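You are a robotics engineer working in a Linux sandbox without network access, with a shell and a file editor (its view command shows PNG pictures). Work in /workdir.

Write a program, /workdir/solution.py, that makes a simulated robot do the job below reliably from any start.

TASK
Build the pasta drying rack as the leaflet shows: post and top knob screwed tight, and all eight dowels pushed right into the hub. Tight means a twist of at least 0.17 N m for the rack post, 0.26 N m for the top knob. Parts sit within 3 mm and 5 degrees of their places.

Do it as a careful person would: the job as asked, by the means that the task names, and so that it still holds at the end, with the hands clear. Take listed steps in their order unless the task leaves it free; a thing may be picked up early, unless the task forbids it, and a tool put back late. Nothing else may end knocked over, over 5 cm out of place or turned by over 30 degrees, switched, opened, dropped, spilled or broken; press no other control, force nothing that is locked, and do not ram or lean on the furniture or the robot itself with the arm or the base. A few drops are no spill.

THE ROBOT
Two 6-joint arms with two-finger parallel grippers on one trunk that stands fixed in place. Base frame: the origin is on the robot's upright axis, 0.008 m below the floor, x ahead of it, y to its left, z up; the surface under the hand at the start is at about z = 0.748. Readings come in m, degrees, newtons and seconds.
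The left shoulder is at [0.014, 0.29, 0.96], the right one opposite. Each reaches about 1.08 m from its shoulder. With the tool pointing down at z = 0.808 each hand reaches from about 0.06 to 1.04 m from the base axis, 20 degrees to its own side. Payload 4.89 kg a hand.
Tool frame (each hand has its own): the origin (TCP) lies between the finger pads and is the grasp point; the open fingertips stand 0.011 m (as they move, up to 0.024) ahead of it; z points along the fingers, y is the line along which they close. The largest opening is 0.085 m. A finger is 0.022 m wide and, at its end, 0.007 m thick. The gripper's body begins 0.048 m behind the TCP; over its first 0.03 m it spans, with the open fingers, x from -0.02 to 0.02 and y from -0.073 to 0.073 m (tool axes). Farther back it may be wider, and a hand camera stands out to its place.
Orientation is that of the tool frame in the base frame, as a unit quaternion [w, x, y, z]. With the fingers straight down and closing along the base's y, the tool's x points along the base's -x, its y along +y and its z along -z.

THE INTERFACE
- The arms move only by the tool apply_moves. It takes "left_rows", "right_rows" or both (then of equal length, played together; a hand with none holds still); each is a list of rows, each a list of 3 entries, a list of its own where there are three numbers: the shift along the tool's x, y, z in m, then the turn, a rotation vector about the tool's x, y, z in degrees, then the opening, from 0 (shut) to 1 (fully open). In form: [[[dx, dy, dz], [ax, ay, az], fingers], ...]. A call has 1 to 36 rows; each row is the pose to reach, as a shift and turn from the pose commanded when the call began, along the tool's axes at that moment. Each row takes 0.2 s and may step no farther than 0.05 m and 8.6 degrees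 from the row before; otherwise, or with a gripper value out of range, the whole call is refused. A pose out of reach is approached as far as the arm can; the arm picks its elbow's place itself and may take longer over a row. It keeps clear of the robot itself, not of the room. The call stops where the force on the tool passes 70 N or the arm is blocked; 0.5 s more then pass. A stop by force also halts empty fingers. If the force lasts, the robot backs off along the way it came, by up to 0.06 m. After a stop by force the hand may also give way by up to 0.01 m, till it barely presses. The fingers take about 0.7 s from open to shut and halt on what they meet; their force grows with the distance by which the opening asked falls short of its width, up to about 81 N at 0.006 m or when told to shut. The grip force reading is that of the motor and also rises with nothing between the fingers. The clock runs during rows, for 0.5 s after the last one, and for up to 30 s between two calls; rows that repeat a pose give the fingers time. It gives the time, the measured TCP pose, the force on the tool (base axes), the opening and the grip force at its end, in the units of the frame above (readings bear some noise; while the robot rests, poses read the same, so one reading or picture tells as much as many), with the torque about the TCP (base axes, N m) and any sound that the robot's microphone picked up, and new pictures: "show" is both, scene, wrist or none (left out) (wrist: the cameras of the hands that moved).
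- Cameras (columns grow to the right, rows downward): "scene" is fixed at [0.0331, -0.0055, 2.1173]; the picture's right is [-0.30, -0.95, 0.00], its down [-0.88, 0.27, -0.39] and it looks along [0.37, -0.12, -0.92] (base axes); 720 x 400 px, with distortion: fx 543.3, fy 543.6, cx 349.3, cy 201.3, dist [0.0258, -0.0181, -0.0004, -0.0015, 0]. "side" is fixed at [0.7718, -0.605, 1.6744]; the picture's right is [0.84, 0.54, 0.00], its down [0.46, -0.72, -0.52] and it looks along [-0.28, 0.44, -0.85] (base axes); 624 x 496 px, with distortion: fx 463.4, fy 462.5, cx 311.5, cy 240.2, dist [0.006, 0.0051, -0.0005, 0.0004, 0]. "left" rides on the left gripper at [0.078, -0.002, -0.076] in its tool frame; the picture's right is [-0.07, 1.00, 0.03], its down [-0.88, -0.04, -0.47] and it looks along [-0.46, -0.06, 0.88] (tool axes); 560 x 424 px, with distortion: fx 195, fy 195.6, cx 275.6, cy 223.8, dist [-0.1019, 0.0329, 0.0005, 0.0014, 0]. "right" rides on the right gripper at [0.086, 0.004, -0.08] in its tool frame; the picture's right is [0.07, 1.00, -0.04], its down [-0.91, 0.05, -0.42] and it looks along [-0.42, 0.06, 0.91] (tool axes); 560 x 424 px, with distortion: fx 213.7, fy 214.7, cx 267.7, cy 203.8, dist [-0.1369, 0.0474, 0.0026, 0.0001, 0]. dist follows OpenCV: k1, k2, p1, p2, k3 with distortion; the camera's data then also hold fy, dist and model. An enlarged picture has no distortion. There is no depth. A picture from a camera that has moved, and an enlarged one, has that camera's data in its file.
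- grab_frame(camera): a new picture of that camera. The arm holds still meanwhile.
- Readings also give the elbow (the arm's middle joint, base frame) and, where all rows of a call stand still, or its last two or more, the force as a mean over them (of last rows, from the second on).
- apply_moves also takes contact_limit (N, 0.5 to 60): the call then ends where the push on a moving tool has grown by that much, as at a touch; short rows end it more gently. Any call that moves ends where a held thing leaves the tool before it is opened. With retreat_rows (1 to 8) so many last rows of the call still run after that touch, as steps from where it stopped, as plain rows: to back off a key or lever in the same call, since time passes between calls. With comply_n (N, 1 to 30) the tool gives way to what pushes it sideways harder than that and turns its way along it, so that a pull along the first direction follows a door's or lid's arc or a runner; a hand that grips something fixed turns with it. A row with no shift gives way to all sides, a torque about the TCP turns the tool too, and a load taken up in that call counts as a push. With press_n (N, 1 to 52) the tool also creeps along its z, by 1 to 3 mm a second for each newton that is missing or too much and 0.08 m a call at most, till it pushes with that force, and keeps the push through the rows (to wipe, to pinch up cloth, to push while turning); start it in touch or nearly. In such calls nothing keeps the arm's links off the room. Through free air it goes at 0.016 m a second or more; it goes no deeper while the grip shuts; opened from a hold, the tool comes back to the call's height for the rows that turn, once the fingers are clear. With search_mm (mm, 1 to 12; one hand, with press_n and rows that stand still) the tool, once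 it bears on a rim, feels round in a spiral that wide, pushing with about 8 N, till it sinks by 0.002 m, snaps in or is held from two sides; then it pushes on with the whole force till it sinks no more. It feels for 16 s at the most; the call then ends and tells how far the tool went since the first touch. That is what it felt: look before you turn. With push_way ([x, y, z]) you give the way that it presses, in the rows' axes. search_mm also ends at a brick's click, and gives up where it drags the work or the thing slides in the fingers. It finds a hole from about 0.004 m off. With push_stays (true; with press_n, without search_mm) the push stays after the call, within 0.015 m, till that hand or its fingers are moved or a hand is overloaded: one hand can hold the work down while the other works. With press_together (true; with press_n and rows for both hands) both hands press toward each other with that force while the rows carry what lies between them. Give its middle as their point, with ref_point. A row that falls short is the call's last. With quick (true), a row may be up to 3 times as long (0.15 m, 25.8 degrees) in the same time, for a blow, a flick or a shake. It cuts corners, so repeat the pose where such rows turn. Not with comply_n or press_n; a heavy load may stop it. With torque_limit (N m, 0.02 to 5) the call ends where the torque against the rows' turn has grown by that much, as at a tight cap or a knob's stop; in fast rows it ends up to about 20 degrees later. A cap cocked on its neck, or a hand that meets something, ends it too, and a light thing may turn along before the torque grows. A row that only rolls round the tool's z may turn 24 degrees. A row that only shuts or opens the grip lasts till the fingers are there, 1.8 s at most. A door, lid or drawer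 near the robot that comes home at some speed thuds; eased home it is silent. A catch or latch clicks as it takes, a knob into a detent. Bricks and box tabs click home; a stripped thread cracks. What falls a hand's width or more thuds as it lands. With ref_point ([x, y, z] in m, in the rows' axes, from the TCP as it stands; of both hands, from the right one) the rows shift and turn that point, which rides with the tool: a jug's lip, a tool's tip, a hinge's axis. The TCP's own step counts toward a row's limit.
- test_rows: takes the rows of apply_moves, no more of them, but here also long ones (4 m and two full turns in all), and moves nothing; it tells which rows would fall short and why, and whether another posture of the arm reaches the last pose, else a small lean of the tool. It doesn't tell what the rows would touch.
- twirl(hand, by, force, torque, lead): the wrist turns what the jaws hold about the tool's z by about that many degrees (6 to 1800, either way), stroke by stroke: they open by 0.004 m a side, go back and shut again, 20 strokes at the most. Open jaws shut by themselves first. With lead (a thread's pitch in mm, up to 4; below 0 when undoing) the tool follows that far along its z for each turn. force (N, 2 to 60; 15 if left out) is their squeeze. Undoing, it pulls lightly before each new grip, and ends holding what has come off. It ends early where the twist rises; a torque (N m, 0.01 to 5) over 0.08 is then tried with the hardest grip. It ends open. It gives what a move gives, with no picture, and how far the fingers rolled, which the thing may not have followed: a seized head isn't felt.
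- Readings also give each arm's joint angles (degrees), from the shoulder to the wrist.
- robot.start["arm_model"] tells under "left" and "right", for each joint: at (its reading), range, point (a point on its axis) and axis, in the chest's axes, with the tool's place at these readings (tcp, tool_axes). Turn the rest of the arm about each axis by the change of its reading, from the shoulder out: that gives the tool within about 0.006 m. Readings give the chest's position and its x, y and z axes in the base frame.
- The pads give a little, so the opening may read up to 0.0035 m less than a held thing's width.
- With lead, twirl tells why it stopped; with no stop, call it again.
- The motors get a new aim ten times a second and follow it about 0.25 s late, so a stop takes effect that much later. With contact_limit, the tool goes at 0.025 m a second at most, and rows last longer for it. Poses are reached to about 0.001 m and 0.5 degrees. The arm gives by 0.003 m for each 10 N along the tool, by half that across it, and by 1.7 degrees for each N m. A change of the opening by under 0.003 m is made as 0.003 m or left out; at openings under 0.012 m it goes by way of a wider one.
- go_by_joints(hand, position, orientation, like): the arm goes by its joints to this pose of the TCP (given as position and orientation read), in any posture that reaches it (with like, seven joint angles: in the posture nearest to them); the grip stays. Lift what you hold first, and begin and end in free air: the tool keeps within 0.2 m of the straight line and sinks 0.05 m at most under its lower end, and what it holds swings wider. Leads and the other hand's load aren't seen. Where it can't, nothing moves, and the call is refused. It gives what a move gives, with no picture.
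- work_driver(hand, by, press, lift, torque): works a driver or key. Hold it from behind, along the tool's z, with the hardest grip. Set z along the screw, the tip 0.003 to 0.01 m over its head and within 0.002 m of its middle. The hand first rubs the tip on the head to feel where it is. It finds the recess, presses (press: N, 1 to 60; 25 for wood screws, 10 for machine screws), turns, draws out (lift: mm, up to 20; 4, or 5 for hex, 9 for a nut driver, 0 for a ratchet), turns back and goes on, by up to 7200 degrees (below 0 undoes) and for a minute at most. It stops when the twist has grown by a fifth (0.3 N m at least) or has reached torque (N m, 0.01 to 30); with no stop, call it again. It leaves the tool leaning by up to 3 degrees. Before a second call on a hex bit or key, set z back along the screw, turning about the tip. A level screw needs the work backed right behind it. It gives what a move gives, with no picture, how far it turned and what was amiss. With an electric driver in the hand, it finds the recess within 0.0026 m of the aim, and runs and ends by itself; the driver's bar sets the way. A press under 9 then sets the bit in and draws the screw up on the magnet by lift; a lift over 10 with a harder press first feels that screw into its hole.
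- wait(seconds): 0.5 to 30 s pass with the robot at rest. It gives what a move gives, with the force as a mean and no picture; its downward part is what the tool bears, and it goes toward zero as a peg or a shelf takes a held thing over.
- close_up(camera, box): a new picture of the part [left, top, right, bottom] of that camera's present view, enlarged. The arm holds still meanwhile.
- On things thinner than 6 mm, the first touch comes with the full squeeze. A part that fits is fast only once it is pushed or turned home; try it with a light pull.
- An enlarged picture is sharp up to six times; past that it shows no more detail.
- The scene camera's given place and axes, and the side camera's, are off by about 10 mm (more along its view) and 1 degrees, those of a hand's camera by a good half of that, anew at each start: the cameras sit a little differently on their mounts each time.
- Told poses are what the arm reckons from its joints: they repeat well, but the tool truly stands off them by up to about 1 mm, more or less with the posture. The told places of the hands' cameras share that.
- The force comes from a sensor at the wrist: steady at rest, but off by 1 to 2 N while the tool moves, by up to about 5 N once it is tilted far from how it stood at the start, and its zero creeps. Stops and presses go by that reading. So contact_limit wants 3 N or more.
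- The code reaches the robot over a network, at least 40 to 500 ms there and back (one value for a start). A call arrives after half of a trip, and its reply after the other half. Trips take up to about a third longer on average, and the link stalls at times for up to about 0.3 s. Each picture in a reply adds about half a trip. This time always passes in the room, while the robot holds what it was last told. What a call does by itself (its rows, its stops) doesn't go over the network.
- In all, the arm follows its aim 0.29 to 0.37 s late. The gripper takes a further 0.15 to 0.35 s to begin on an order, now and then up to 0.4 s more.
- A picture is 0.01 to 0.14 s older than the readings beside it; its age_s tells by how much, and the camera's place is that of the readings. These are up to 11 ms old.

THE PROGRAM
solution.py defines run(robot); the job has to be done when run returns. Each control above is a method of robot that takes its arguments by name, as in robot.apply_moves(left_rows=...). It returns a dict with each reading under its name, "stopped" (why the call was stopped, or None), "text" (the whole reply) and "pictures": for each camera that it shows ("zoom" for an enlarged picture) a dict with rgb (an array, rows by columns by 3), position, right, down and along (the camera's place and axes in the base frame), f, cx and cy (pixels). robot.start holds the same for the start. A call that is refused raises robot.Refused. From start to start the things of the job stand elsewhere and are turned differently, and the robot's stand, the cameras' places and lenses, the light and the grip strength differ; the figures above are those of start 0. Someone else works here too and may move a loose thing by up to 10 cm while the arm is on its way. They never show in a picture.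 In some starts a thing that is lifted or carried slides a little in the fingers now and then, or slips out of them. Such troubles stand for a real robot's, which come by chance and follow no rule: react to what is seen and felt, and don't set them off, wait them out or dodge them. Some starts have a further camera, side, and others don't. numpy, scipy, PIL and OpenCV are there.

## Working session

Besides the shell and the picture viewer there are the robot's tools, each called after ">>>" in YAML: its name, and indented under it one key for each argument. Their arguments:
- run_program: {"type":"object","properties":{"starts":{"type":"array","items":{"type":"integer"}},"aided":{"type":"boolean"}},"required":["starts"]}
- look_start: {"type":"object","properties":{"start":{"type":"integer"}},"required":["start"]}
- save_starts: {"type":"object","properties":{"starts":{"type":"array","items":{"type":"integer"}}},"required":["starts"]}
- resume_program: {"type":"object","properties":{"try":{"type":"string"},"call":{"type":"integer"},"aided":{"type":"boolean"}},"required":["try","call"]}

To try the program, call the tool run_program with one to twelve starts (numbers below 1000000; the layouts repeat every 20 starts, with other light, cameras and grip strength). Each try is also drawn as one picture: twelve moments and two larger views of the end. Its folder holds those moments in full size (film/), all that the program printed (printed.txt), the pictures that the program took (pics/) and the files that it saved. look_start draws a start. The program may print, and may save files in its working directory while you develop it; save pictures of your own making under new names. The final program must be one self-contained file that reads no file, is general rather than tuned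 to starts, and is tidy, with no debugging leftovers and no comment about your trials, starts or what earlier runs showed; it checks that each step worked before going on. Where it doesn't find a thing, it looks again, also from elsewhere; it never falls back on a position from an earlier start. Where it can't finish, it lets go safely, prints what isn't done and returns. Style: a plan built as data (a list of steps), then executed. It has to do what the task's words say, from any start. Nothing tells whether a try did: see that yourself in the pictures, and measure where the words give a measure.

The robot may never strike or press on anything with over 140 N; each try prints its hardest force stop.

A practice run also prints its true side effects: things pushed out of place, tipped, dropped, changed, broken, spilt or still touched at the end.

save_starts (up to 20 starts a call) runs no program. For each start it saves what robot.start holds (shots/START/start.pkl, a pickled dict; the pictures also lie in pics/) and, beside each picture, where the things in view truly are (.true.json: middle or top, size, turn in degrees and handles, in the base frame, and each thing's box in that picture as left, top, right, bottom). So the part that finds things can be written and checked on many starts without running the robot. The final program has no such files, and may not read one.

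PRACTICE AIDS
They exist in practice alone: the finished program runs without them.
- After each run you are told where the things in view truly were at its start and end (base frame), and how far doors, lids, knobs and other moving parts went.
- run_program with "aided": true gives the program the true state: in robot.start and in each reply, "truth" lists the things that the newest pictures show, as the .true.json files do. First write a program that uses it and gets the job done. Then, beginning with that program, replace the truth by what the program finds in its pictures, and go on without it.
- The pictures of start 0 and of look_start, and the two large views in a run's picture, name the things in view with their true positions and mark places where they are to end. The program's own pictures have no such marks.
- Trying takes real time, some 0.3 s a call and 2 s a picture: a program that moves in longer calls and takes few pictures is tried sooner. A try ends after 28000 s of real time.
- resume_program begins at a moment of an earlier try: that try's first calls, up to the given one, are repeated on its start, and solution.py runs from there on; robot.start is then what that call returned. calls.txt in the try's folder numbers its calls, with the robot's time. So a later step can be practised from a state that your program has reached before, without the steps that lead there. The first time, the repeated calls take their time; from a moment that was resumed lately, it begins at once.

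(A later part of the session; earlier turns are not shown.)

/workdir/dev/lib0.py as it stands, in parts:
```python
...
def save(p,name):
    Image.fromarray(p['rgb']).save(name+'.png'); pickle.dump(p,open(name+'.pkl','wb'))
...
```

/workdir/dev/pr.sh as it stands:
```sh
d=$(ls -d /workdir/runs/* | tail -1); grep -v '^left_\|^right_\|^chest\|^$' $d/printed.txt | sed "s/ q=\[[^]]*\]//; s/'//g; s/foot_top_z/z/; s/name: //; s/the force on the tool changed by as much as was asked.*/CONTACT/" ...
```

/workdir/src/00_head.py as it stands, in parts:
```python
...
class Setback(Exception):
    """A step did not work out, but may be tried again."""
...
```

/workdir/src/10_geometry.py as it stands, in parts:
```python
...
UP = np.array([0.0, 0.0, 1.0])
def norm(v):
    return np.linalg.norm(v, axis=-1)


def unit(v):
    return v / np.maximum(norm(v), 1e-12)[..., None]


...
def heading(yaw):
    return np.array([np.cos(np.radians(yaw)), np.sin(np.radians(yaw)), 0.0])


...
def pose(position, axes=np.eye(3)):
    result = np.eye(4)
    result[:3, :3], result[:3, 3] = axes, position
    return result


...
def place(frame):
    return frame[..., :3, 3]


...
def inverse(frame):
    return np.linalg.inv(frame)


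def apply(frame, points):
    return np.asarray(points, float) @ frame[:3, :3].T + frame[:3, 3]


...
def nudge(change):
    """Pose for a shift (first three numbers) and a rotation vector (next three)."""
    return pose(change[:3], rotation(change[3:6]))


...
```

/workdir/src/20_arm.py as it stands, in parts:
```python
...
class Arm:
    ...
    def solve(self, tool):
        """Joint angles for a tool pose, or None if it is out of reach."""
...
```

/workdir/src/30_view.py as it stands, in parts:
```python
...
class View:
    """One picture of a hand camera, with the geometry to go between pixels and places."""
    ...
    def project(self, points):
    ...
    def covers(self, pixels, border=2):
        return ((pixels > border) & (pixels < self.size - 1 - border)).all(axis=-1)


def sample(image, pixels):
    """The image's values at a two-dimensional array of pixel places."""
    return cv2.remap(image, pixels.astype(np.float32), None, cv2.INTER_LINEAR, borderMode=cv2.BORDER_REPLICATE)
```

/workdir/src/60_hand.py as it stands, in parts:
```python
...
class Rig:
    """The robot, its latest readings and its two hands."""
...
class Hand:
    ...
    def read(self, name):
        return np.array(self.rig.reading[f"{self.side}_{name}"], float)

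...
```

>>> run_program:
  starts: [100,101,102,103]
  aided: true

```text
start 100: the program ran to its end; ended at 101 s after 62 calls; force stops 0; side effects: none; picture: runs/018_start100/film.png
truly, at the start (base frame, m): marble foot middle [0.659, -0.197, 0.765], turned 9.0 degrees; rack hub middle [0.574, -0.019, 0.77], turned -90.0 degrees; drying dowel middle [0.656, 0.264, 0.774], turned -134.0 degrees; drying dowel middle [0.626, 0.228, 0.774], turned -134.0 degrees; drying dowel middle [0.595, 0.192, 0.774], turned -134.0 degrees; drying dowel middle [0.558, 0.164, 0.774], turned -134.0 degrees; drying dowel middle [0.439, -0.394, 0.774], turned -71.0 degrees; drying dowel middle [0.458, -0.438, 0.774], turned -71.0 degrees; drying dowel middle [0.466, -0.483, 0.774], turned -71.0 degrees; drying dowel middle [0.484, -0.526, 0.774], turned -71.0 degrees; rack post middle [0.455, -0.06, 0.784], turned 18.0 degrees; top knob middle [0.634, -0.382, 0.766], turned 11.0 degrees; dowel cradle middle [0.462, -0.46, 0.76], turned -71.0 degrees; balsamic bottle middle [0.73, -0.597, 0.824], turned 98.0 degrees; post cradle middle [0.448, -0.034, 0.764], turned 18.0 degrees; tumbler middle [0.577, -0.676, 0.794], turned 122.0 degrees
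truly, at the end (base frame, m): marble foot middle [0.659, -0.197, 0.765], turned 9.0 degrees; rack hub middle [0.574, -0.019, 0.77], turned -90.0 degrees; drying dowel middle [0.656, 0.264, 0.774], turned -134.0 degrees; drying dowel middle [0.626, 0.228, 0.774], turned -134.0 degrees; drying dowel middle [0.595, 0.192, 0.774], turned -134.0 degrees; drying dowel middle [0.558, 0.164, 0.774], turned -134.0 degrees; drying dowel middle [0.439, -0.394, 0.774], turned -71.0 degrees; drying dowel middle [0.458, -0.438, 0.774], turned -71.0 degrees; drying dowel middle [0.466, -0.483, 0.774], turned -71.0 degrees; drying dowel middle [0.484, -0.526, 0.774], turned -71.0 degrees; rack post middle [0.455, -0.06, 0.784], turned 18.0 degrees; top knob middle [0.634, -0.382, 0.766], turned 11.0 degrees; dowel cradle middle [0.462, -0.46, 0.76], turned -71.0 degrees
-0.24 -0.12] dq [-0.03 -0.03  0.1   0.16  0.07 -0.1 ] None 79.7 46
right err [ 0.4 -0.5  0.5] [-0.41  0.15 -0.1 ] dq [-0.   -0.06  0.07  0.04 -0.   -0.07] None 81.9 48
right err [-2.2  0.2  0.8] [0.17 0.19 0.03] dq [-0.04 -0.03  0.    0.02  0.01  0.05] None 85.0 49
right err [ 0.9  0.2 -0.1] [ 0.   -0.1   0.34] dq [-0.06 -0.04  0.05  0.07 -0.1  -0.11] None 87.1 51
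right err [-1.3  0.3 -0.5] [0.11 0.   0.1 ] dq [-0.02 -0.01  0.08  0.09  0.01  0.01] None 90.9 52
right err [ 0.6 -0.7 -0.2] [-0.27  0.01 -0.23] dq [-0.05 -0.06  0.02 -0.01 -0.02 -0.02] None 93.5 54
right err [0.2 0.2 0.1] [ 0.11  0.02 -0.  ] dq [ 0.01  0.    0.06  0.03 -0.01 -0.09] None 96.6 56
right err [-0.7  0.2 -0.3] [ 0.04 -0.13  0.24] dq [ 0.01 -0.05  0.06  0.08 -0.   -0.06] None 99.1 58
right err [-0.7  0.2 -0.1] [0.11 0.02 0.12] dq [-0.    0.02  0.03  0.07 -0.01  0.06] None 101.3 59
real 58.62333297729492 clock 101.3

start 101: the program ran to its end; ended at 123 s after 62 calls; force stops 0; side effects: none; picture: runs/018_start101/film.png
truly, at the start (base frame, m): marble foot middle [0.706, -0.052, 0.75], turned -69.0 degrees; rack hub middle [0.644, 0.095, 0.754], turned -97.0 degrees; drying dowel middle [0.653, 0.303, 0.758], turned -127.0 degrees; drying dowel middle [0.63, 0.267, 0.758], turned -127.0 degrees; drying dowel middle [0.607, 0.231, 0.758], turned -127.0 degrees; drying dowel middle [0.577, 0.201, 0.758], turned -127.0 degrees; drying dowel middle [0.641, -0.341, 0.758], turned -55.0 degrees; drying dowel middle [0.668, -0.374, 0.758], turned -55.0 degrees; drying dowel middle [0.688, -0.413, 0.758], turned -55.0 degrees; drying dowel middle [0.714, -0.446, 0.758], turned -55.0 degrees; rack post middle [0.482, -0.075, 0.767], turned 171.0 degrees; top knob middle [0.565, -0.215, 0.751], turned -65.0 degrees; dowel cradle middle [0.678, -0.394, 0.745], turned -55.0 degrees; dowel cradle middle [0.617, 0.25, 0.745], turned -127.0 degrees; spray bottle middle [0.868, -0.303, 0.869], turned 26.0 degrees; post cradle middle [0.485, -0.051, 0.749], turned -9.0 degrees
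truly, at the end (base frame, m): marble foot middle [0.706, -0.052, 0.75], turned -69.0 degrees; rack hub middle [0.644, 0.095, 0.754], turned -97.0 degrees; drying dowel middle [0.653, 0.303, 0.758], turned -127.0 degrees; drying dowel middle [0.63, 0.267, 0.758], turned -127.0 degrees; drying dowel middle [0.607, 0.231, 0.758], turned -127.0 degrees; drying dowel middle [0.577, 0.201, 0.758], turned -127.0 degrees; drying dowel middle [0.641, -0.341, 0.758], turned -55.0 degrees; drying dowel middle [0.668, -0.374, 0.758], turned -55.0 degrees; drying dowel middle [0.688, -0.413, 0.758], turned -55.0 degrees; drying dowel middle [0.714, -0.446, 0.758], turned -55.0 degrees; rack post middle [0.482, -0.075, 0.767], turned 171.0 degrees; top knob middle [0.565, -0.215, 0.751], turned -65.0 degrees
 dq [-0.01 -0.05 -0.02 -0.03 -0.01 -0.14] None 95.8 49
right err [ 0.9 -0.5 -0. ] [-0.08 -0.01  0.31] dq [ 0.02 -0.05  0.13  0.08  0.06  0.11] None 98.7 51
right err [ 0.2 -0.5  0.8] [ 0.08 -0.22 -0.15] dq [-0.06 -0.    0.01  0.04  0.02 -0.07] None 102.0 52
right err [-0.2 -0.4 -0.4] [ 0.08  0.17 -0.16] dq [-0.07 -0.02  0.02  0.04  0.03 -0.05] None 105.4 55
right err [0.3 0.6 0.7] [-0.05 -0.36  0.18] dq [ 0.   -0.02  0.04  0.06 -0.03 -0.1 ] None 108.5 56
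right err [-0.8 -0.4 -0.2] [-0.14  0.4  -0.34] dq [ 0.    0.02 -0.    0.06  0.07 -0.1 ] None 112.3 59
right err [ 0.8 -0.1 -0.5] [-0.07 -0.14  0.34] dq [-0.04  0.02  0.05  0.02  0.05  0.  ] None 116.0 61
right err [-0.  -0.1 -0.2] [ 0.04  0.13 -0.18] dq [-0.05 -0.03 -0.03 -0.08 -0.09 -0.05] None 119.7 63
right err [1.  0.7 1.3] [-0.12 -0.32  0.11] dq [-0.04 -0.03  0.07  0.08  0.05 -0.01] None 122.8 64
real 64.28533959388733 clock 122.8

start 102: the program ran to its end; ended at 117 s after 62 calls; force stops 0; side effects: none; picture: runs/018_start102/film.png
truly, at the start (base frame, m): marble foot middle [0.572, -0.246, 0.764], turned 64.0 degrees; rack hub middle [0.507, -0.018, 0.768], turned -88.0 degrees; drying dowel middle [0.683, 0.142, 0.772], turned -76.0 degrees; drying dowel middle [0.696, 0.102, 0.772], turned -76.0 degrees; drying dowel middle [0.709, 0.061, 0.772], turned -76.0 degrees; drying dowel middle [0.713, 0.018, 0.772], turned -76.0 degrees; drying dowel middle [0.407, -0.48, 0.772], turned -138.0 degrees; drying dowel middle [0.378, -0.51, 0.772], turned -138.0 degrees; drying dowel middle [0.342, -0.535, 0.772], turned -138.0 degrees; drying dowel middle [0.313, -0.565, 0.772], turned -138.0 degrees; rack post middle [0.434, -0.275, 0.781], turned -13.0 degrees; top knob middle [0.609, -0.463, 0.765], turned 29.0 degrees; dowel cradle middle [0.36, -0.523, 0.76], turned -138.0 degrees; pink salt rock middle [0.504, -0.751, 0.803], turned 52.0 degrees; dowel cradle middle [0.701, 0.081, 0.76], turned -76.0 degrees; post cradle middle [0.44, -0.251, 0.763], turned -13.0 degrees
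truly, at the end (base frame, m): marble foot middle [0.572, -0.246, 0.764], turned 64.0 degrees; rack hub middle [0.507, -0.018, 0.768], turned -88.0 degrees; drying dowel middle [0.683, 0.142, 0.772], turned -76.0 degrees; drying dowel middle [0.696, 0.102, 0.772], turned -76.0 degrees; drying dowel middle [0.709, 0.061, 0.772], turned -76.0 degrees; drying dowel middle [0.713, 0.018, 0.772], turned -76.0 degrees; drying dowel middle [0.407, -0.48, 0.772], turned -138.0 degrees; drying dowel middle [0.378, -0.51, 0.772], turned -138.0 degrees; drying dowel middle [0.342, -0.535, 0.772], turned -138.0 degrees; drying dowel middle [0.313, -0.565, 0.772], turned -138.0 degrees; rack post middle [0.434, -0.275, 0.781], turned -13.0 degrees; top knob middle [0.609, -0.463, 0.765], turned 29.0 degrees
 -0.07 -0.02] dq [-0.07 -0.05 -0.01 -0.02 -0.09  0.01] None 93.1 47
right err [-0.5  0.3  0.1] [-0.04  0.35 -0.  ] dq [-0.04 -0.   -0.07 -0.09 -0.08 -0.06] None 95.7 48
right err [-0.1 -0.1  1.1] [ 0.04 -0.23  0.21] dq [0.06 0.01 0.02 0.05 0.07 0.08] None 98.5 49
right err [ 0.3 -0.4 -0.6] [-0.13 -0.05 -0.31] dq [-0.05 -0.03  0.14  0.15 -0.   -0.02] None 101.3 52
right err [ 0.3 -0.3  0.4] [ 0.11 -0.23  0.34] dq [ 0.06 -0.   -0.02  0.03  0.05  0.08] None 104.6 53
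right err [-0.7  0.2 -0.9] [ 0.16  0.35 -0.47] dq [ 0.06  0.03 -0.01  0.02  0.11  0.09] None 107.8 55
right err [0.5 0.1 1.1] [-0.41 -0.07  0.31] dq [-0.08  0.07 -0.02  0.02 -0.01  0.03] None 111.4 56
right err [-0.9  0.4  0.3] [0.22 0.37 0.01] dq [0.14 0.06 0.04 0.06 0.12 0.13] None 114.5 59
right err [ 0.7  0.7 -0.7] [-0.22 -0.32 -0.13] dq [-0.04  0.02  0.05  0.05 -0.04 -0.05] None 117.2 60
real 59.75547695159912 clock 117.2

start 103: the program ran to its end; ended at 99 s after 62 calls; force stops 0; side effects: none; picture: runs/018_start103/film.png
truly, at the start (base frame, m): marble foot middle [0.682, 0.086, 0.755], turned 96.0 degrees; rack hub middle [0.654, 0.261, 0.759], turned -96.0 degrees; drying dowel middle [0.606, 0.478, 0.763], turned -97.0 degrees; drying dowel middle [0.603, 0.435, 0.763], turned -97.0 degrees; drying dowel middle [0.601, 0.393, 0.763], turned -97.0 degrees; drying dowel middle [0.589, 0.351, 0.763], turned -97.0 degrees; drying dowel middle [0.524, -0.193, 0.763], turned -65.0 degrees; drying dowel middle [0.544, -0.229, 0.763], turned -65.0 degrees; drying dowel middle [0.557, -0.272, 0.763], turned -65.0 degrees; drying dowel middle [0.577, -0.308, 0.763], turned -65.0 degrees; rack post middle [0.496, 0.044, 0.771], turned -146.0 degrees; top knob middle [0.659, -0.141, 0.756], turned -59.0 degrees; dowel cradle middle [0.551, -0.251, 0.75], turned -65.0 degrees; chilli oil bottle middle [0.475, -0.469, 0.839], turned 80.0 degrees; dowel cradle middle [0.601, 0.414, 0.75], turned -97.0 degrees; post cradle middle [0.482, 0.064, 0.754], turned 34.0 degrees
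truly, at the end (base frame, m): marble foot middle [0.682, 0.086, 0.755], turned 96.0 degrees; rack hub middle [0.654, 0.261, 0.759], turned -96.0 degrees; drying dowel middle [0.606, 0.478, 0.763], turned -97.0 degrees; drying dowel middle [0.603, 0.435, 0.763], turned -97.0 degrees; drying dowel middle [0.601, 0.393, 0.763], turned -97.0 degrees; drying dowel middle [0.589, 0.351, 0.763], turned -97.0 degrees; drying dowel middle [0.524, -0.193, 0.763], turned -65.0 degrees; drying dowel middle [0.544, -0.229, 0.763], turned -65.0 degrees; drying dowel middle [0.557, -0.272, 0.763], turned -65.0 degrees; drying dowel middle [0.577, -0.308, 0.763], turned -65.0 degrees; rack post middle [0.496, 0.044, 0.771], turned -146.0 degrees; top knob middle [0.659, -0.141, 0.756], turned -59.0 degrees; chilli oil bottle middle [0.475, -0.469, 0.839], turned 80.0 degrees
 0.1   0.04] dq [ 0.03 -0.05  0.03 -0.02  0.02 -0.01] None 78.1 41
right err [-0.7 -0.2  0.5] [-0.08  0.1   0.04] dq [-0.02 -0.06 -0.02  0.03  0.06  0.03] None 80.3 42
right err [ 0.6 -0.1  0. ] [ 0.05 -0.11 -0.26] dq [-0.04  0.06 -0.11 -0.03  0.12  0.03] None 83.1 43
right err [ 0.  -0.5 -0.2] [ 0.01 -0.12  0.07] dq [-0.07 -0.07 -0.02  0.03  0.05 -0.06] None 85.3 45
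right err [ 0.6 -0.   0.6] [0.17 0.27 0.01] dq [-0.06 -0.06  0.07  0.07  0.02 -0.01] None 88.5 46
right err [ 0.6 -0.1 -0.4] [0.09 0.03 0.03] dq [ 0.01  0.03 -0.02 -0.07  0.08  0.08] None 91.1 48
right err [-1.7  0.2  0.8] [-0.09 -0.14 -0.29] dq [ 0.01  0.04 -0.08 -0.05 -0.03  0.02] None 93.7 49
right err [ 0.8  0.3 -0.3] [-0.17  0.01 -0.03] dq [-0.04  0.01 -0.01 -0.04  0.04  0.01] None 96.1 51
right err [ 0.7 -0.3 -0.4] [0.2  0.26 0.36] dq [-0.01  0.03 -0.13 -0.03  0.09 -0.01] None 98.9 52
real 51.8602237701416 clock 98.9
```

```bash
cd /workdir && ls runs | tail -4 && bash dev/pr.sh | head -60
```

```text
018_start100
018_start101
018_start102
018_start103
left err [-0.7 -0.1  0.4] [0.03 0.08 0.11] dq [ 0.02 -0.01  0.05  0.05 -0.    0.02] None 10.2 6
left err [0.4 0.2 0.1] [-0.03 -0.06 -0.31] dq [ 0.06 -0.01  0.01  0.01  0.02 -0.03] None 16.9 9
left err [ 0.3 -0.9 -0.1] [ 0.18 -0.21  0.1 ] dq [-0.   -0.03 -0.02  0.03 -0.07 -0.  ] None 19.5 11
left err [ 0.3  0.1 -0.4] [ 0.01 -0.33  0.22] dq [ 0.04 -0.02 -0.01  0.06  0.04  0.02] None 26.1 14
left err [-0.3 -0.4 -0.1] [-0.02 -0.07 -0.29] dq [-0.02  0.04 -0.03  0.03 -0.07 -0.02] None 28.7 15
left err [ 0.4 -0.6  0.3] [-0.04  0.16 -0.08] dq [-0.03  0.05 -0.07 -0.07 -0.02  0.05] None 32.1 17
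left err [-0.4  0.4  0.1] [-0.04  0.16 -0.19] dq [-0.04 -0.01 -0.07 -0.14  0.02  0.06] None 33.9 18
left err [ 0.9 -0.3 -0.1] [0.07 0.02 0.39] dq [-0.05 -0.02 -0.05 -0.   -0.06 -0.03] None 36.1 19
left err [-0.7 -0.1  0.7] [ 0.1  -0.13 -0.17] dq [-0.02 -0.05 -0.01 -0.06 -0.02  0.06] None 39.1 20
left err [ 0.5  0.4 -0.5] [ 0.02 -0.3  -0.12] dq [ 0.03  0.03  0.01  0.   -0.03  0.08] None 41.7 22
left err [ 0.1 -0.1 -0.2] [-0.1   0.24 -0.  ] dq [ 0.03 -0.04 -0.05 -0.07 -0.02  0.04] None 44.5 23
left err [-0.3  0.6  0.3] [-0.08  0.01  0.2 ] dq [-0.    0.06 -0.08 -0.14  0.06  0.12] None 47.0 26
left err [0.6 0.7 0.2] [ 0.23 -0.09  0.02] dq [-0.02 -0.02 -0.   -0.04 -0.02  0.  ] None 49.3 26
right err [ 0.2 -0.5  1.1] [-0.23 -0.11 -0.  ] dq [-0.05  0.06 -0.12 -0.08 -0.06 -0.03] None 54.3 28
right err [-0.7 -0.4 -0.3] [-0.13  0.15  0.1 ] dq [-0.03 -0.06  0.08  0.04 -0.07 -0.01] None 61.1 32
right err [-1.  -0.1 -0.1] [-0.18 -0.2  -0.02] dq [-0.01 -0.07  0.04  0.   -0.   -0.11] None 63.8 34
right err [ 0.  -0.1 -0.1] [ 0.02  0.15 -0.02] dq [-0.05 -0.08  0.11  0.11 -0.02 -0.04] None 70.4 36
right err [-0.1  0.2 -0.3] [-0.2   0.01  0.18] dq [-0.08  0.01  0.08 -0.05 -0.04 -0.05] None 73.0 38
right err [0.  0.4 0.4] [ 0.25 -0.15  0.02] dq [ 0.01 -0.01  0.   -0.1   0.06  0.05] None 76.4 39
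right err [ 0.5  0.1 -0.7] [-0.08  0.1   0.04] dq [ 0.03 -0.05  0.03 -0.02  0.02 -0.01] None 78.1 41
right err [-0.7 -0.2  0.5] [-0.08  0.1   0.04] dq [-0.02 -0.06 -0.02  0.03  0.06  0.03] None 80.3 42
right err [ 0.6 -0.1  0. ] [ 0.05 -0.11 -0.26] dq [-0.04  0.06 -0.11 -0.03  0.12  0.03] None 83.1 43
right err [ 0.  -0.5 -0.2] [ 0.01 -0.12  0.07] dq [-0.07 -0.07 -0.02  0.03  0.05 -0.06] None 85.3 45
right err [ 0.6 -0.   0.6] [0.17 0.27 0.01] dq [-0.06 -0.06  0.07  0.07  0.02 -0.01] None 88.5 46
right err [ 0.6 -0.1 -0.4] [0.09 0.03 0.03] dq [ 0.01  0.03 -0.02 -0.07  0.08  0.08] None 91.1 48
right err [-1.7  0.2  0.8] [-0.09 -0.14 -0.29] dq [ 0.01  0.04 -0.08 -0.05 -0.03  0.02] None 93.7 49
right err [ 0.8  0.3 -0.3] [-0.17  0.01 -0.03] dq [-0.04  0.01 -0.01 -0.04  0.04  0.01] None 96.1 51
right err [ 0.7 -0.3 -0.4] [0.2  0.26 0.36] dq [-0.01  0.03 -0.13 -0.03  0.09 -0.01] None 98.9 52
real 51.8602237701416 clock 98.9
```

```bash
cd /workdir && ls runs | tail -5 && cat > dev/ds.py <<'E'
import pickle, glob, sys, numpy as np, cv2
from PIL import Image
np.set_printoptions(precision=3,suppress=True,linewidth=200)
def datasets(): return sorted(glob.glob('/workdir/runs/*/data.pkl'))
def load(f): return pickle.load(open(f,'rb'))
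def tile(ims,out,cols=4,scale=1.0,labels=None):
    ims=[cv2.resize(np.ascontiguousarray(i),None,fx=scale,fy=scale,interpolation=cv2.INTER_AREA if scale<1 else cv2.INTER_CUBIC) for i in ims]
    ims=[np.dstack([i]*3) if i.ndim==2 else i for i in ims]
    H=max(i.shape[0] for i in ims);W=max(i.shape[1] for i in ims); rows=(len(ims)+cols-1)//cols
    o=np.zeros((rows*H,cols*W,3),np.uint8)
    for k,i in enumerate(ims):
        i=np.ascontiguousarray(i.astype(np.uint8))
        if labels: cv2.putText(i,str(labels[k]),(3,14),0,0.45,(255,255,0),1)
        o[k//cols*H:k//cols*H+i.shape[0],k%cols*W:k%cols*W+i.shape[1]]=i
    Image.fromarray(o).save(out)
E
python3 - <<'E'
import sys; sys.path.insert(0,'dev')
from ds import *
d=load(datasets()[1])
tile([v['pic']['rgb'] for v in d['views']],'viz/t.png',6,0.55,[v['side'][0]+v['tag'] for v in d['views']])
for v in d['views'][4:8]:
    p=v['pic']; print(v['tag'],p['rgb'].shape,p.get('box'),p['f'],p['cx'],p['cy'],p.get('fy'))
E
```

```text
015_start0
018_start100
018_start101
018_start102
018_start103
c0 (420, 560, 3) [192, 126, 347, 243] 654.1 289.8 344.9 None
w0 (424, 560, 3) None 192.9 272.0 221.4 192.8
c1 (420, 560, 3) [189, 128, 343, 245] 653.5 302.8 337.8 None
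w1 (424, 560, 3) None 192.9 272.0 221.4 192.8
```

View /workdir/viz/t.png

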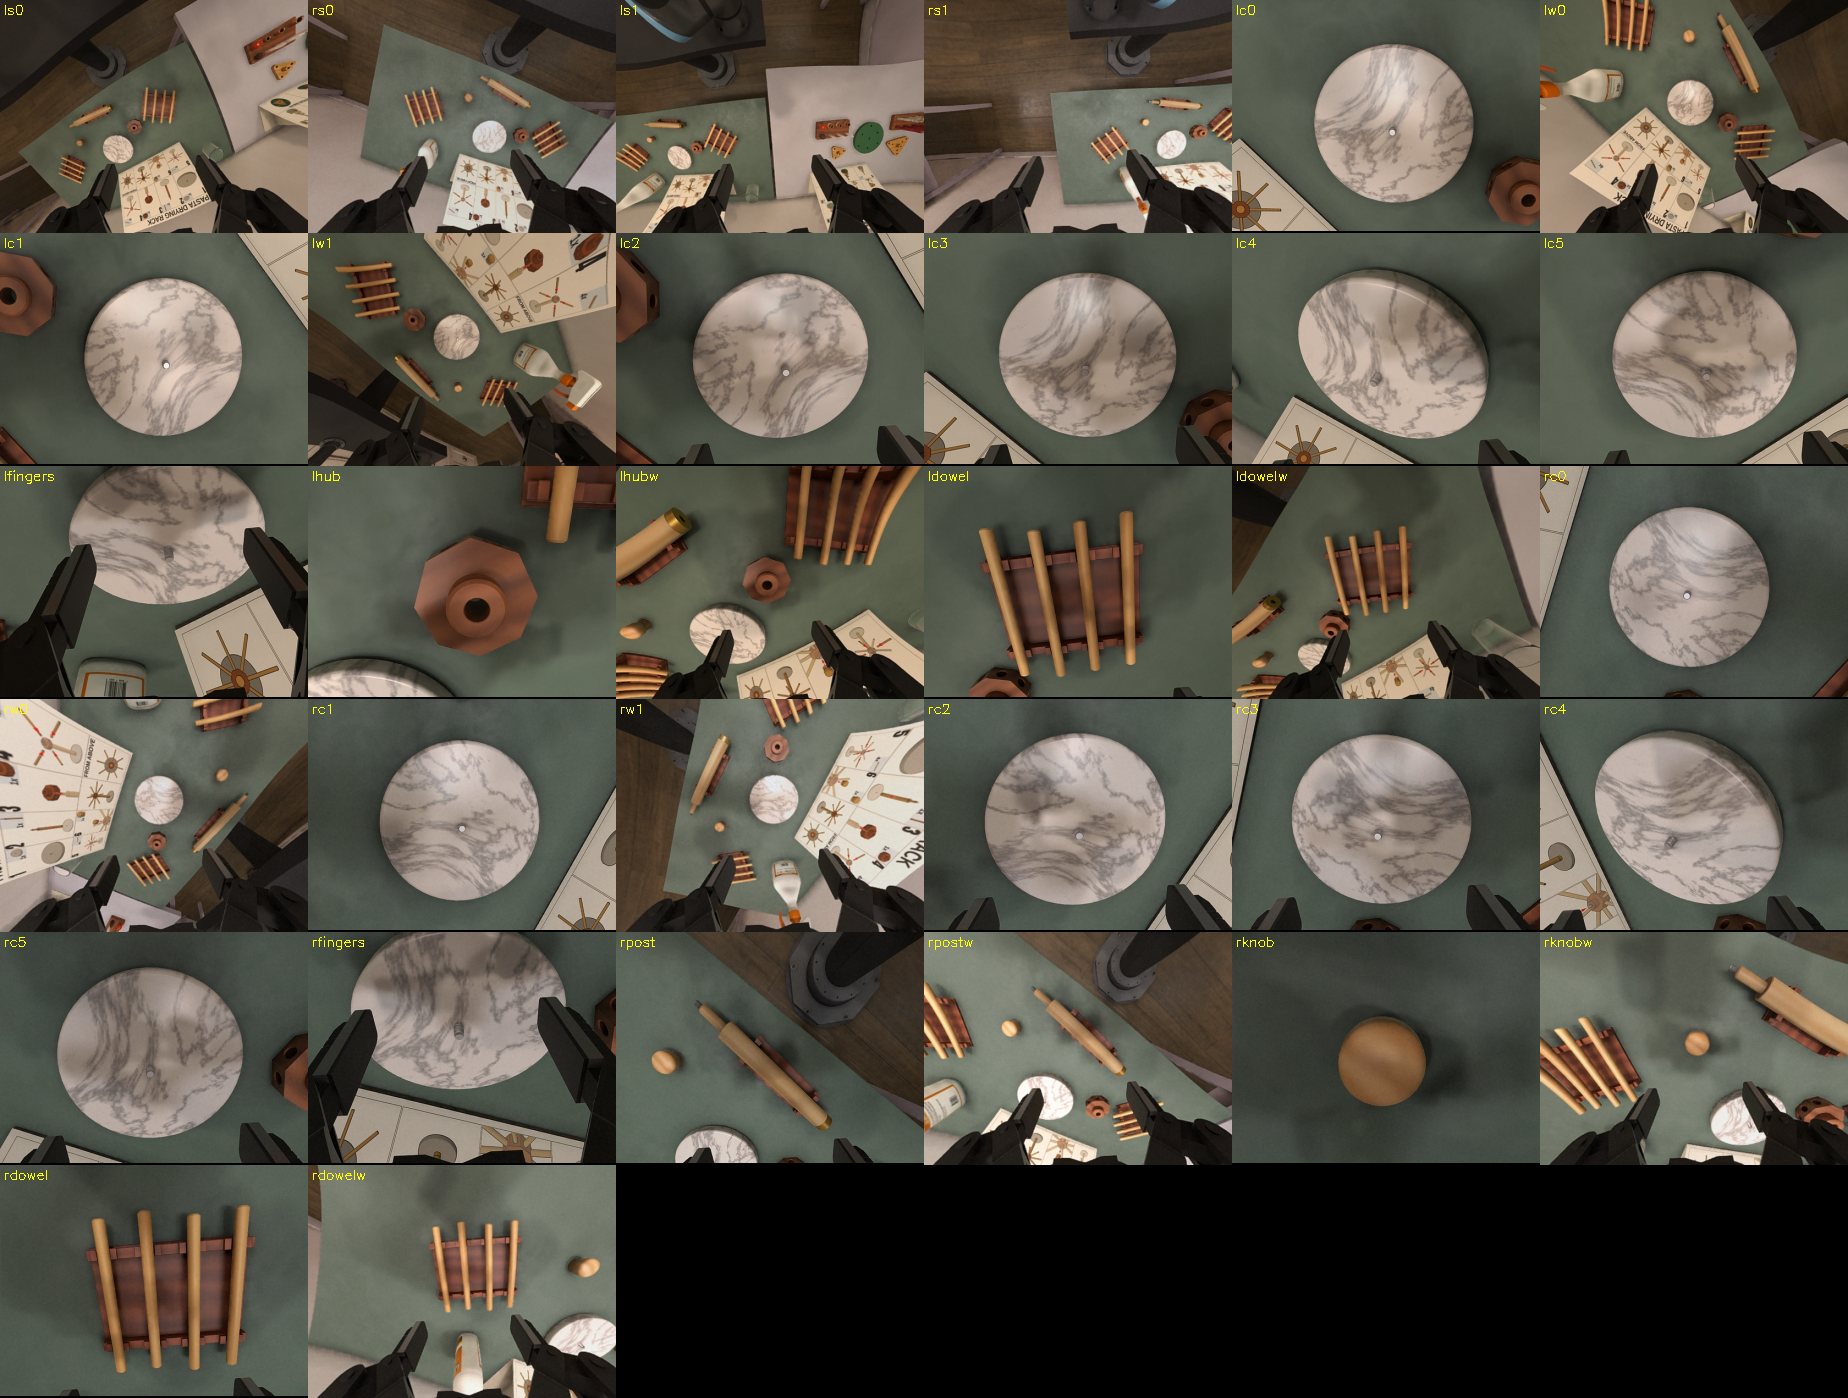

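```bash
cd /workdir && cat > src/40_fit.py <<'E'

# ---------------------------------------------------------------- fitting shapes to the edges in pictures

class Solid:
    """A convex body with a regular outline, from its profile of (radius, height) pairs, lowest first.

    creases numbers the profile's corners that show as lines; those below traced_from are not looked for.
    """

    def __init__(self, profile, sides=32, creases=(), traced_from=0, spacing=0.002):
        profile = np.array(profile, float)
        half = np.pi / sides
        widen = 1 / np.cos(half) if sides <= 8 else 1 + half ** 2 / 3
        corners = np.array([heading(np.degrees(half) * (2 * k - 1)) for k in range(sides + 1)])
        rings = profile[:, :1, None] * widen * corners + profile[:, 1:, None] * UP
        slopes = unit(np.cross(np.diff(corners, axis=0), np.diff(rings[:, 1:], axis=0)))
        normals = np.concatenate([np.tile(-UP, (1, sides, 1)), slopes, np.tile(UP, (1, sides, 1))])
        self.normals = normals.reshape(-1, 3)
        self.offsets = (normals * np.concatenate([rings[:1, 1:], rings[:, 1:]])).sum(axis=-1).ravel()
        self.corners = rings.reshape(-1, 3)
        marks = []
        for i, k in itertools.product(range(traced_from, len(rings)), range(sides)):
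            edges = [(rings[i, k + 1], normals[i, k], i in creases, 1)]
            if i + 1 < len(rings):
                edges.append((rings[i + 1, k], normals[i + 1, k - 1], False, 0))
            for end, beside, crease, fewest in edges:
                count = max(fewest, round(norm(end - rings[i, k]) / spacing))
                marks += [[*(rings[i, k] + (end - rings[i, k]) * (n + 0.5) / count), *unit(end - rings[i, k]),
                           *normals[i + 1, k], *beside, crease] for n in range(count)]
        self.marks = np.reshape(marks, (-1, 13))

    def outline(self, eye):
        """Points on the edges that show from eye, and the edges' directions there."""
        points, along = self.marks[:, :3], self.marks[:, 3:6]
        sight = unit(eye - points)
        one, two = ((self.marks[:, k:k + 3] * sight).sum(axis=1) for k in (6, 9))
        shows = (one * two < 0) | ((self.marks[:, 12] > 0) & (np.minimum(one, two) > 0.08))
        shows &= np.abs((along * sight).sum(axis=1)) < 0.96
        return points[shows], along[shows]

    def hides(self, eye, points):
        rate = (points - eye) @ self.normals.T
        reached = (self.offsets - self.normals @ eye) / np.where(rate == 0, 1e-12, rate)
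        enters = np.where(rate < 0, reached, -np.inf).max(axis=1, initial=0)
        return enters < np.where(rate >= 0, reached, np.inf).min(axis=1, initial=0.998)


@dataclass
class Sight:
    """A shape to be matched in a view. placed gives its pose for a parameter vector; hiders stand in the way."""

    view: View
    shape: list
    placed: callable
    hiders: list = field(default_factory=list)

    def scan(self, values, reach):
        """Lays out the visible edges and measures the picture's contrast across them, reach to either side."""
        frame, eye = self.placed(values), place(self.view.eye)
        bodies = [(solid, inverse(frame)) for solid in self.shape]
        bodies += [(solid, inverse(at)) for shape, at in self.hiders for solid in shape]
        found = []
        for number, solid in enumerate(self.shape):
            points, along = solid.outline(apply(inverse(frame), eye))
            world = apply(frame, points)
            shows = self.view.covers(self.view.project(world), 4)
            for other, back in bodies[:number] + bodies[number + 1:]:
                shows &= ~other.hides(apply(back, eye), apply(back, world))
            found.append(np.hstack([points, along])[shows])
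        self.points, along = np.hsplit(np.vstack(found), 2)
        if len(self.points) < 8:
            raise Setback("a part is out of the camera's view")
        self.pixels = self.pixels_at(values)
        tangent = unit(self.view.project(apply(frame, self.points + 1e-4 * along)) - self.pixels)
        self.normals = tangent[:, ::-1] * [1, -1]
        self.density = self.view.focal[0] / np.median(apply(inverse(self.view.eye) @ frame, self.points)[:, 2])
        span = int(reach * self.density) + 4
        self.steps = np.arange(-span, span + 0.1, 0.5)
        across = self.pixels[:, None] + self.steps[:, None] * self.normals[:, None]
        image = self.view.rgb.astype(np.float32)
        colours = np.mean([sample(image, across + k * tangent[:, None]) for k in (-2, -1, 0, 1, 2)], axis=0)
        change = ndimage.gaussian_filter1d(colours, 1.8, axis=1, order=1, mode="nearest") @ EDGE_CHANNELS.T
        light = ndimage.gaussian_filter1d(colours.mean(axis=2), 16, axis=1, mode="nearest")
        self.contrast = norm(change) / (light + 25)

    def pixels_at(self, values):
        return self.view.project(apply(self.placed(values), self.points))

    def best_shift(self):
        """The shift of the whole outline that lies on most contrast, as an offset for each of its points."""
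        ticks = np.linspace(self.steps[0], self.steps[-1], min(len(self.steps) // 2, 61))
        shifts = np.array([shift for shift in itertools.product(ticks, ticks) if np.hypot(*shift) < ticks[-1]])
        votes = ndimage.gaussian_filter1d(self.contrast / (self.contrast + 0.06), 1 + 0.0008 * self.density, axis=1)
        columns = np.rint((shifts @ self.normals.T - self.steps[0]) * 2).astype(int)
        score = votes[np.arange(len(votes)), columns].mean(axis=1) * (1 - 0.1 * (norm(shifts) / ticks[-1]) ** 2)
        return self.normals @ shifts[score.argmax()]

    def match(self, expected, leeway):
        """Picks, for each point, the clearest edge near the expected offset."""
        middle, before, after = self.contrast[:, 1:-1], self.contrast[:, :-2], self.contrast[:, 2:]
        leeway = 1 + leeway * self.density
        near = np.exp(-0.5 * ((self.steps[1:-1] - np.reshape(expected, (-1, 1))) / leeway) ** 2)
        merit = middle / (middle + 0.1) * near * ((middle >= before) & (middle > after))
        pick = np.arange(len(merit)), merit.argmax(axis=1)
        bend = np.maximum(2 * middle[pick] - before[pick] - after[pick], 1e-9)
        self.offsets = self.steps[1:-1][pick[1]] + 0.25 * np.clip((after[pick] - before[pick]) / bend, -1, 1)
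        self.trust = np.clip(middle[pick] / 0.025 - 0.4, 0, 1) * (merit[pick] > 0)
        self.tolerance = 0.6 * leeway

    def misfit(self, values):
        return ((self.pixels_at(values) - self.pixels) * self.normals).sum(axis=1) - self.offsets

    def support(self, values):
        return float(np.mean(self.trust * (np.abs(self.misfit(values)) < 1 + 0.0003 * self.density)))


EDGE_CHANNELS = np.array([[2.0, -2.0, 0.0], [0.6, 0.6, -1.2], [0.25, 0.25, 0.25]])


def fit(sights, spread, reach):
    """Finds the parameters, each expected within its spread of zero, that lay all shapes on their edges.

    Returns them with the share of the outline that lies on an edge, in the worst of the sights.
    """
    spread = np.array(spread, float)
    values = np.zeros(len(spread))
    for number, leeway in enumerate((0.0025, 0.002, 0.0012, 0.0007, 0.0004, 0.0003)):
        for sight in sights:
            sight.scan(values, 2.5 * leeway if number else reach)
            sight.match(0 if number else sight.best_shift(), leeway)
        for round_ in range(4):
            stiffness, pull = np.eye(len(spread)), -values / spread
            for sight in sights:
                misfit = sight.misfit(values)
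                slope = np.array([sight.misfit(values + step) - misfit for step in np.diag(spread * 1e-3)]) * 1e3
                doubt = 1 + (misfit / sight.tolerance) ** 2 if number or round_ else 1
                weight = sight.trust / doubt ** 2 * 60 / len(misfit)
                stiffness += (slope * weight) @ slope.T
                pull -= slope @ (weight * misfit)
            values = values + spread * np.linalg.solve(stiffness, pull)
    return values, min(sight.support(values) for sight in sights)

E
cat > dev/dv.py <<'E'
import sys; sys.path.insert(0,'/workdir/dev')
from ds import *
import glob as _g
exec(''.join(open(f).read() for f in sorted(_g.glob('/workdir/src/*.py'))))
def open_ds(f):
    d=load(f)
    class R: start=d['start']
    rig=Rig(R); cams={h.side:h.camera for h in rig.hands}
    V={}
    for v in d['views']:
        w=View(v['pic'],cams[v['side']],v['width']); w.raw=v; V[v['side'][0]+v['tag']]=w
    return d,rig,V
def overlay(sight,values=None,k=1,im=None):
    im=cv2.resize(sight.view.rgb,None,fx=k,fy=k,interpolation=cv2.INTER_CUBIC) if im is None else im
    px=sight.pixels_at(values); ok=(np.abs(sight.misfit(values))<1+0.0003*sight.density)&(sight.trust>0.3)
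    for p,o in zip(px,ok): cv2.circle(im,tuple(np.rint(((p+0.5)*k-0.5)*16).astype(int).tolist()),12,(0,255,255) if o else (255,0,0),-1,cv2.LINE_AA,4)
    return im
def truth(d,name): return [t for t in d['truth'] if t['name']==name]
def sc(s): return np.diag([s,s,s,1])
E
cat > /tmp/a.py <<'E'
exec(open('/workdir/dev/dv.py').read())
import time
FOOT=[Solid([(0.085,0.002),(0.085,0.019),(0.0846,0.0205),(0.0835,0.0216),(0.082,0.022)],sides=96,traced_from=1,spacing=0.006)]
ims=[]
for f in datasets():
    d,rig,V=open_ds(f); ft=truth(d,'marble foot')[0]; c=np.array([*ft['centre'][:2],ft['foot_top_z'][0]]); s=truth(d,'rack post')[0]['size'][2]/0.269
    print(f,c,s,ft['size'])
    for h in 'lr':
        for tags in ([0,1,2,3,4,5],[0,1,2,3,4],[0,1,2,3],[1,2,3,4]):
            def placed(v): return lambda x:v.eye@inverse(nudge(x))@inverse(v.eye)@pose(c+x[6:9])@sc(s+x[9])
            S=[Sight(V[f'{h}c{i}'],FOOT,placed(V[f'{h}c{i}'])) for i in tags]
            t=time.time(); x,sup=fit(S,[.006]*3+[.7]*3+[.02]*3+[.05],0.025)
            seat=S[0].view.camera.seat[:3,:3]
            print(h,len(tags),(seat@x[:3]*1000).round(1),(seat@x[3:6]).round(2),(x[6:9]*1000).round(1),round(x[9]*100,2),round(sup,2),np.array([np.sqrt(np.median(q.misfit(x)**2)) for q in S]).round(2),round(time.time()-t,1))
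            if len(tags)==6 and len(ims)<6: ims+=[overlay(q,x) for q in S]
tile(ims,'/workdir/viz/t.png',3)
E
python3 /tmp/a.py
```

```text
/workdir/runs/018_start100/data.pkl [ 0.659 -0.197  0.748] 1.0817843866171002 [0.184, 0.184, 0.035]
l 6 [-2.2 -1.2 -2.9] [ 0.11 -0.34  0.25] [ 0.1 -0.2 -0.3] -0.11 1.0 [0.07 0.11 0.12 0.26 0.08 0.6 ] 0.2
l 5 [-2.4 -1.3 -3.3] [ 0.11 -0.32  0.16] [ 0.  -0.1 -0.1] -0.08 1.0 [0.08 0.09 0.09 0.14 0.08] 0.2
l 4 [-2.3 -1.3  0. ] [ 0.11 -0.32  0.17] [ 0.2 -0.3 -3.5] -0.05 1.0 [0.08 0.08 0.12 0.12] 0.1
l 4 [-2.3 -1.3 -3.3] [ 0.13 -0.34  0.13] [-0.  -0.1 -0.1] -0.07 1.0 [0.08 0.09 0.13 0.1 ] 0.2
r 6 [ 3.1  1.1 -5. ] [ 0.11 -0.3  -0.22] [ 0.3 -0.1  0.9] -0.25 0.99 [0.23 0.18 0.16 0.16 0.14 0.17] 0.2
r 5 [ 3.   1.1 -5.1] [ 0.13 -0.3  -0.28] [ 0.3 -0.2  0.9] -0.23 0.99 [0.19 0.16 0.14 0.16 0.16] 0.2
r 4 [ 3.   1.2 -2.2] [ 0.14 -0.3  -0.23] [ 0.5 -0.1 -2. ] -0.23 0.99 [0.18 0.16 0.12 0.17] 0.1
r 4 [ 2.9  1.  -5.2] [ 0.07 -0.24 -0.19] [ 0.3 -0.1  0.7] -0.12 0.99 [0.12 0.12 0.15 0.11] 0.1
/workdir/runs/018_start101/data.pkl [ 0.706 -0.052  0.734] 0.9888475836431226 [0.168, 0.168, 0.032]
l 6 [ 2.9 -6.8 -0.1] [0.08 0.26 0.33] [-0.6  0.7  0.1] -0.25 1.0 [0.21 0.2  0.16 0.14 0.1  0.18] 0.2
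l 5 [ 2.7 -6.8 -0.1] [0.07 0.28 0.38] [-0.6  0.7  0.2] -0.29 0.99 [0.16 0.15 0.15 0.13 0.09] 0.2
l 4 [ 2.8 -7.6 -1.5] [ 0.07  0.28 -0.13] [-0.7  0.7  1.5] -0.27 0.99 [0.16 0.15 0.13 0.14] 0.1
l 4 [ 3.  -7.3  0.3] [0.01 0.21 0.22] [-0.6  0.6 -0.1] -0.27 1.0 [0.08 0.14 0.08 0.1 ] 0.1
r 6 [-1.3  1.2 -0.9] [-0.29  0.55 -0.11] [0.1 0.6 0.9] -0.28 1.0 [0.27 0.29 0.12 0.34 0.1  0.18] 0.2
r 5 [-1.4  1.  -1.2] [-0.32  0.55 -0.03] [-0.   0.6  1.2] -0.31 1.0 [0.27 0.3  0.17 0.19 0.08] 0.2
r 4 [-1.3  0.5 -0.7] [-0.33  0.55 -0.4 ] [0.  0.6 0.5] -0.27 1.0 [0.26 0.26 0.15 0.18] 0.1
r 4 [-1.2  1.4 -1.2] [-0.22  0.5  -0.04] [-0.1  0.5  1.5] -0.38 1.0 [0.1  0.11 0.09 0.12] 0.1
/workdir/runs/018_start102/data.pkl [ 0.572 -0.246  0.748] 0.9888475836431226 [0.168, 0.168, 0.032]
l 6 [-5.3  1.   7.2] [-0.11 -0.07 -0.72] [ 0.2 -0.4  0.1] -0.14 1.0 [0.19 0.24 0.17 0.16 0.13 0.21] 0.2
l 5 [-5.3  1.2  7.5] [-0.09 -0.08 -0.72] [ 0.2 -0.5 -0.2] -0.15 1.0 [0.16 0.18 0.14 0.11 0.13] 0.2
l 4 [-5.3  2.   0.1] [-0.07 -0.09 -0.13] [-0.2  0.   7.3] -0.17 1.0 [0.16 0.16 0.13 0.13] 0.1
l 4 [-5.5  1.5  7.3] [-0.06 -0.01 -0.56] [ 0.3 -0.4 -0.1] -0.12 1.0 [0.11 0.11 0.15 0.13] 0.1
r 6 [ 8.  -1.5  7.2] [ 0.14 -0.58 -0.61] [ 0.4  0.  -0.5] -0.1 1.0 [0.22 0.22 0.2  0.23 0.1  0.23] 0.2
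r 5 [ 8.  -1.3  7.6] [ 0.16 -0.59 -0.55] [ 0.5  0.  -0.7] -0.16 1.0 [0.17 0.16 0.11 0.14 0.11] 0.2
r 4 [ 8.  -0.7 -0.4] [ 0.17 -0.58 -0.15] [-0.2 -0.2  7.3] -0.2 1.0 [0.17 0.17 0.15 0.13] 0.1
r 4 [ 7.7 -1.1  7.3] [ 0.13 -0.49 -0.37] [ 0.5  0.2 -0.8] -0.09 1.0 [0.12 0.14 0.11 0.09] 0.1
/workdir/runs/018_start103/data.pkl [0.682 0.086 0.739] 0.9962825278810409 [0.169, 0.169, 0.032]
l 6 [-3.7 -1.1 -9.9] [-0.05 -0.35  0.31] [0.4 0.4 0.3] -0.44 0.99 [0.11 0.07 0.1  0.12 0.1  0.11] 0.2
l 5 [ -3.6  -1.1 -10. ] [-0.04 -0.35  0.27] [0.4 0.4 0.4] -0.41 1.0 [0.1  0.07 0.1  0.11 0.1 ] 0.2
l 4 [-3.5 -1.4 -1.3] [-0.04 -0.37  0.05] [ 1.1  0.  -8.3] -0.39 1.0 [0.11 0.08 0.1  0.1 ] 0.1
l 4 [-3.7 -1.1 -9.9] [-0.06 -0.33  0.29] [0.5 0.4 0.3] -0.45 1.0 [0.08 0.09 0.12 0.09] 0.1
r 6 [ 0.4  4.6 -0.5] [-0.27 -0.11 -0.3 ] [ 0.2 -0.5 -0.3] -0.37 1.0 [0.2  0.17 0.29 0.2  0.13 0.13] 0.2
r 5 [ 0.3  4.7 -0.1] [-0.25 -0.11 -0.29] [ 0.2 -0.5 -0.5] -0.42 1.0 [0.19 0.19 0.26 0.15 0.16] 0.2
r 4 [ 0.3  5.1 -1.5] [-0.25 -0.12  0.03] [ 0.1 -0.6  1.1] -0.47 1.0 [0.18 0.19 0.16 0.17] 0.1
r 4 [ 0.5  4.2 -0. ] [-0.35 -0.12 -0.34] [ 0.3 -0.4 -0.8] -0.3 1.0 [0.12 0.2  0.09 0.13] 0.1
```

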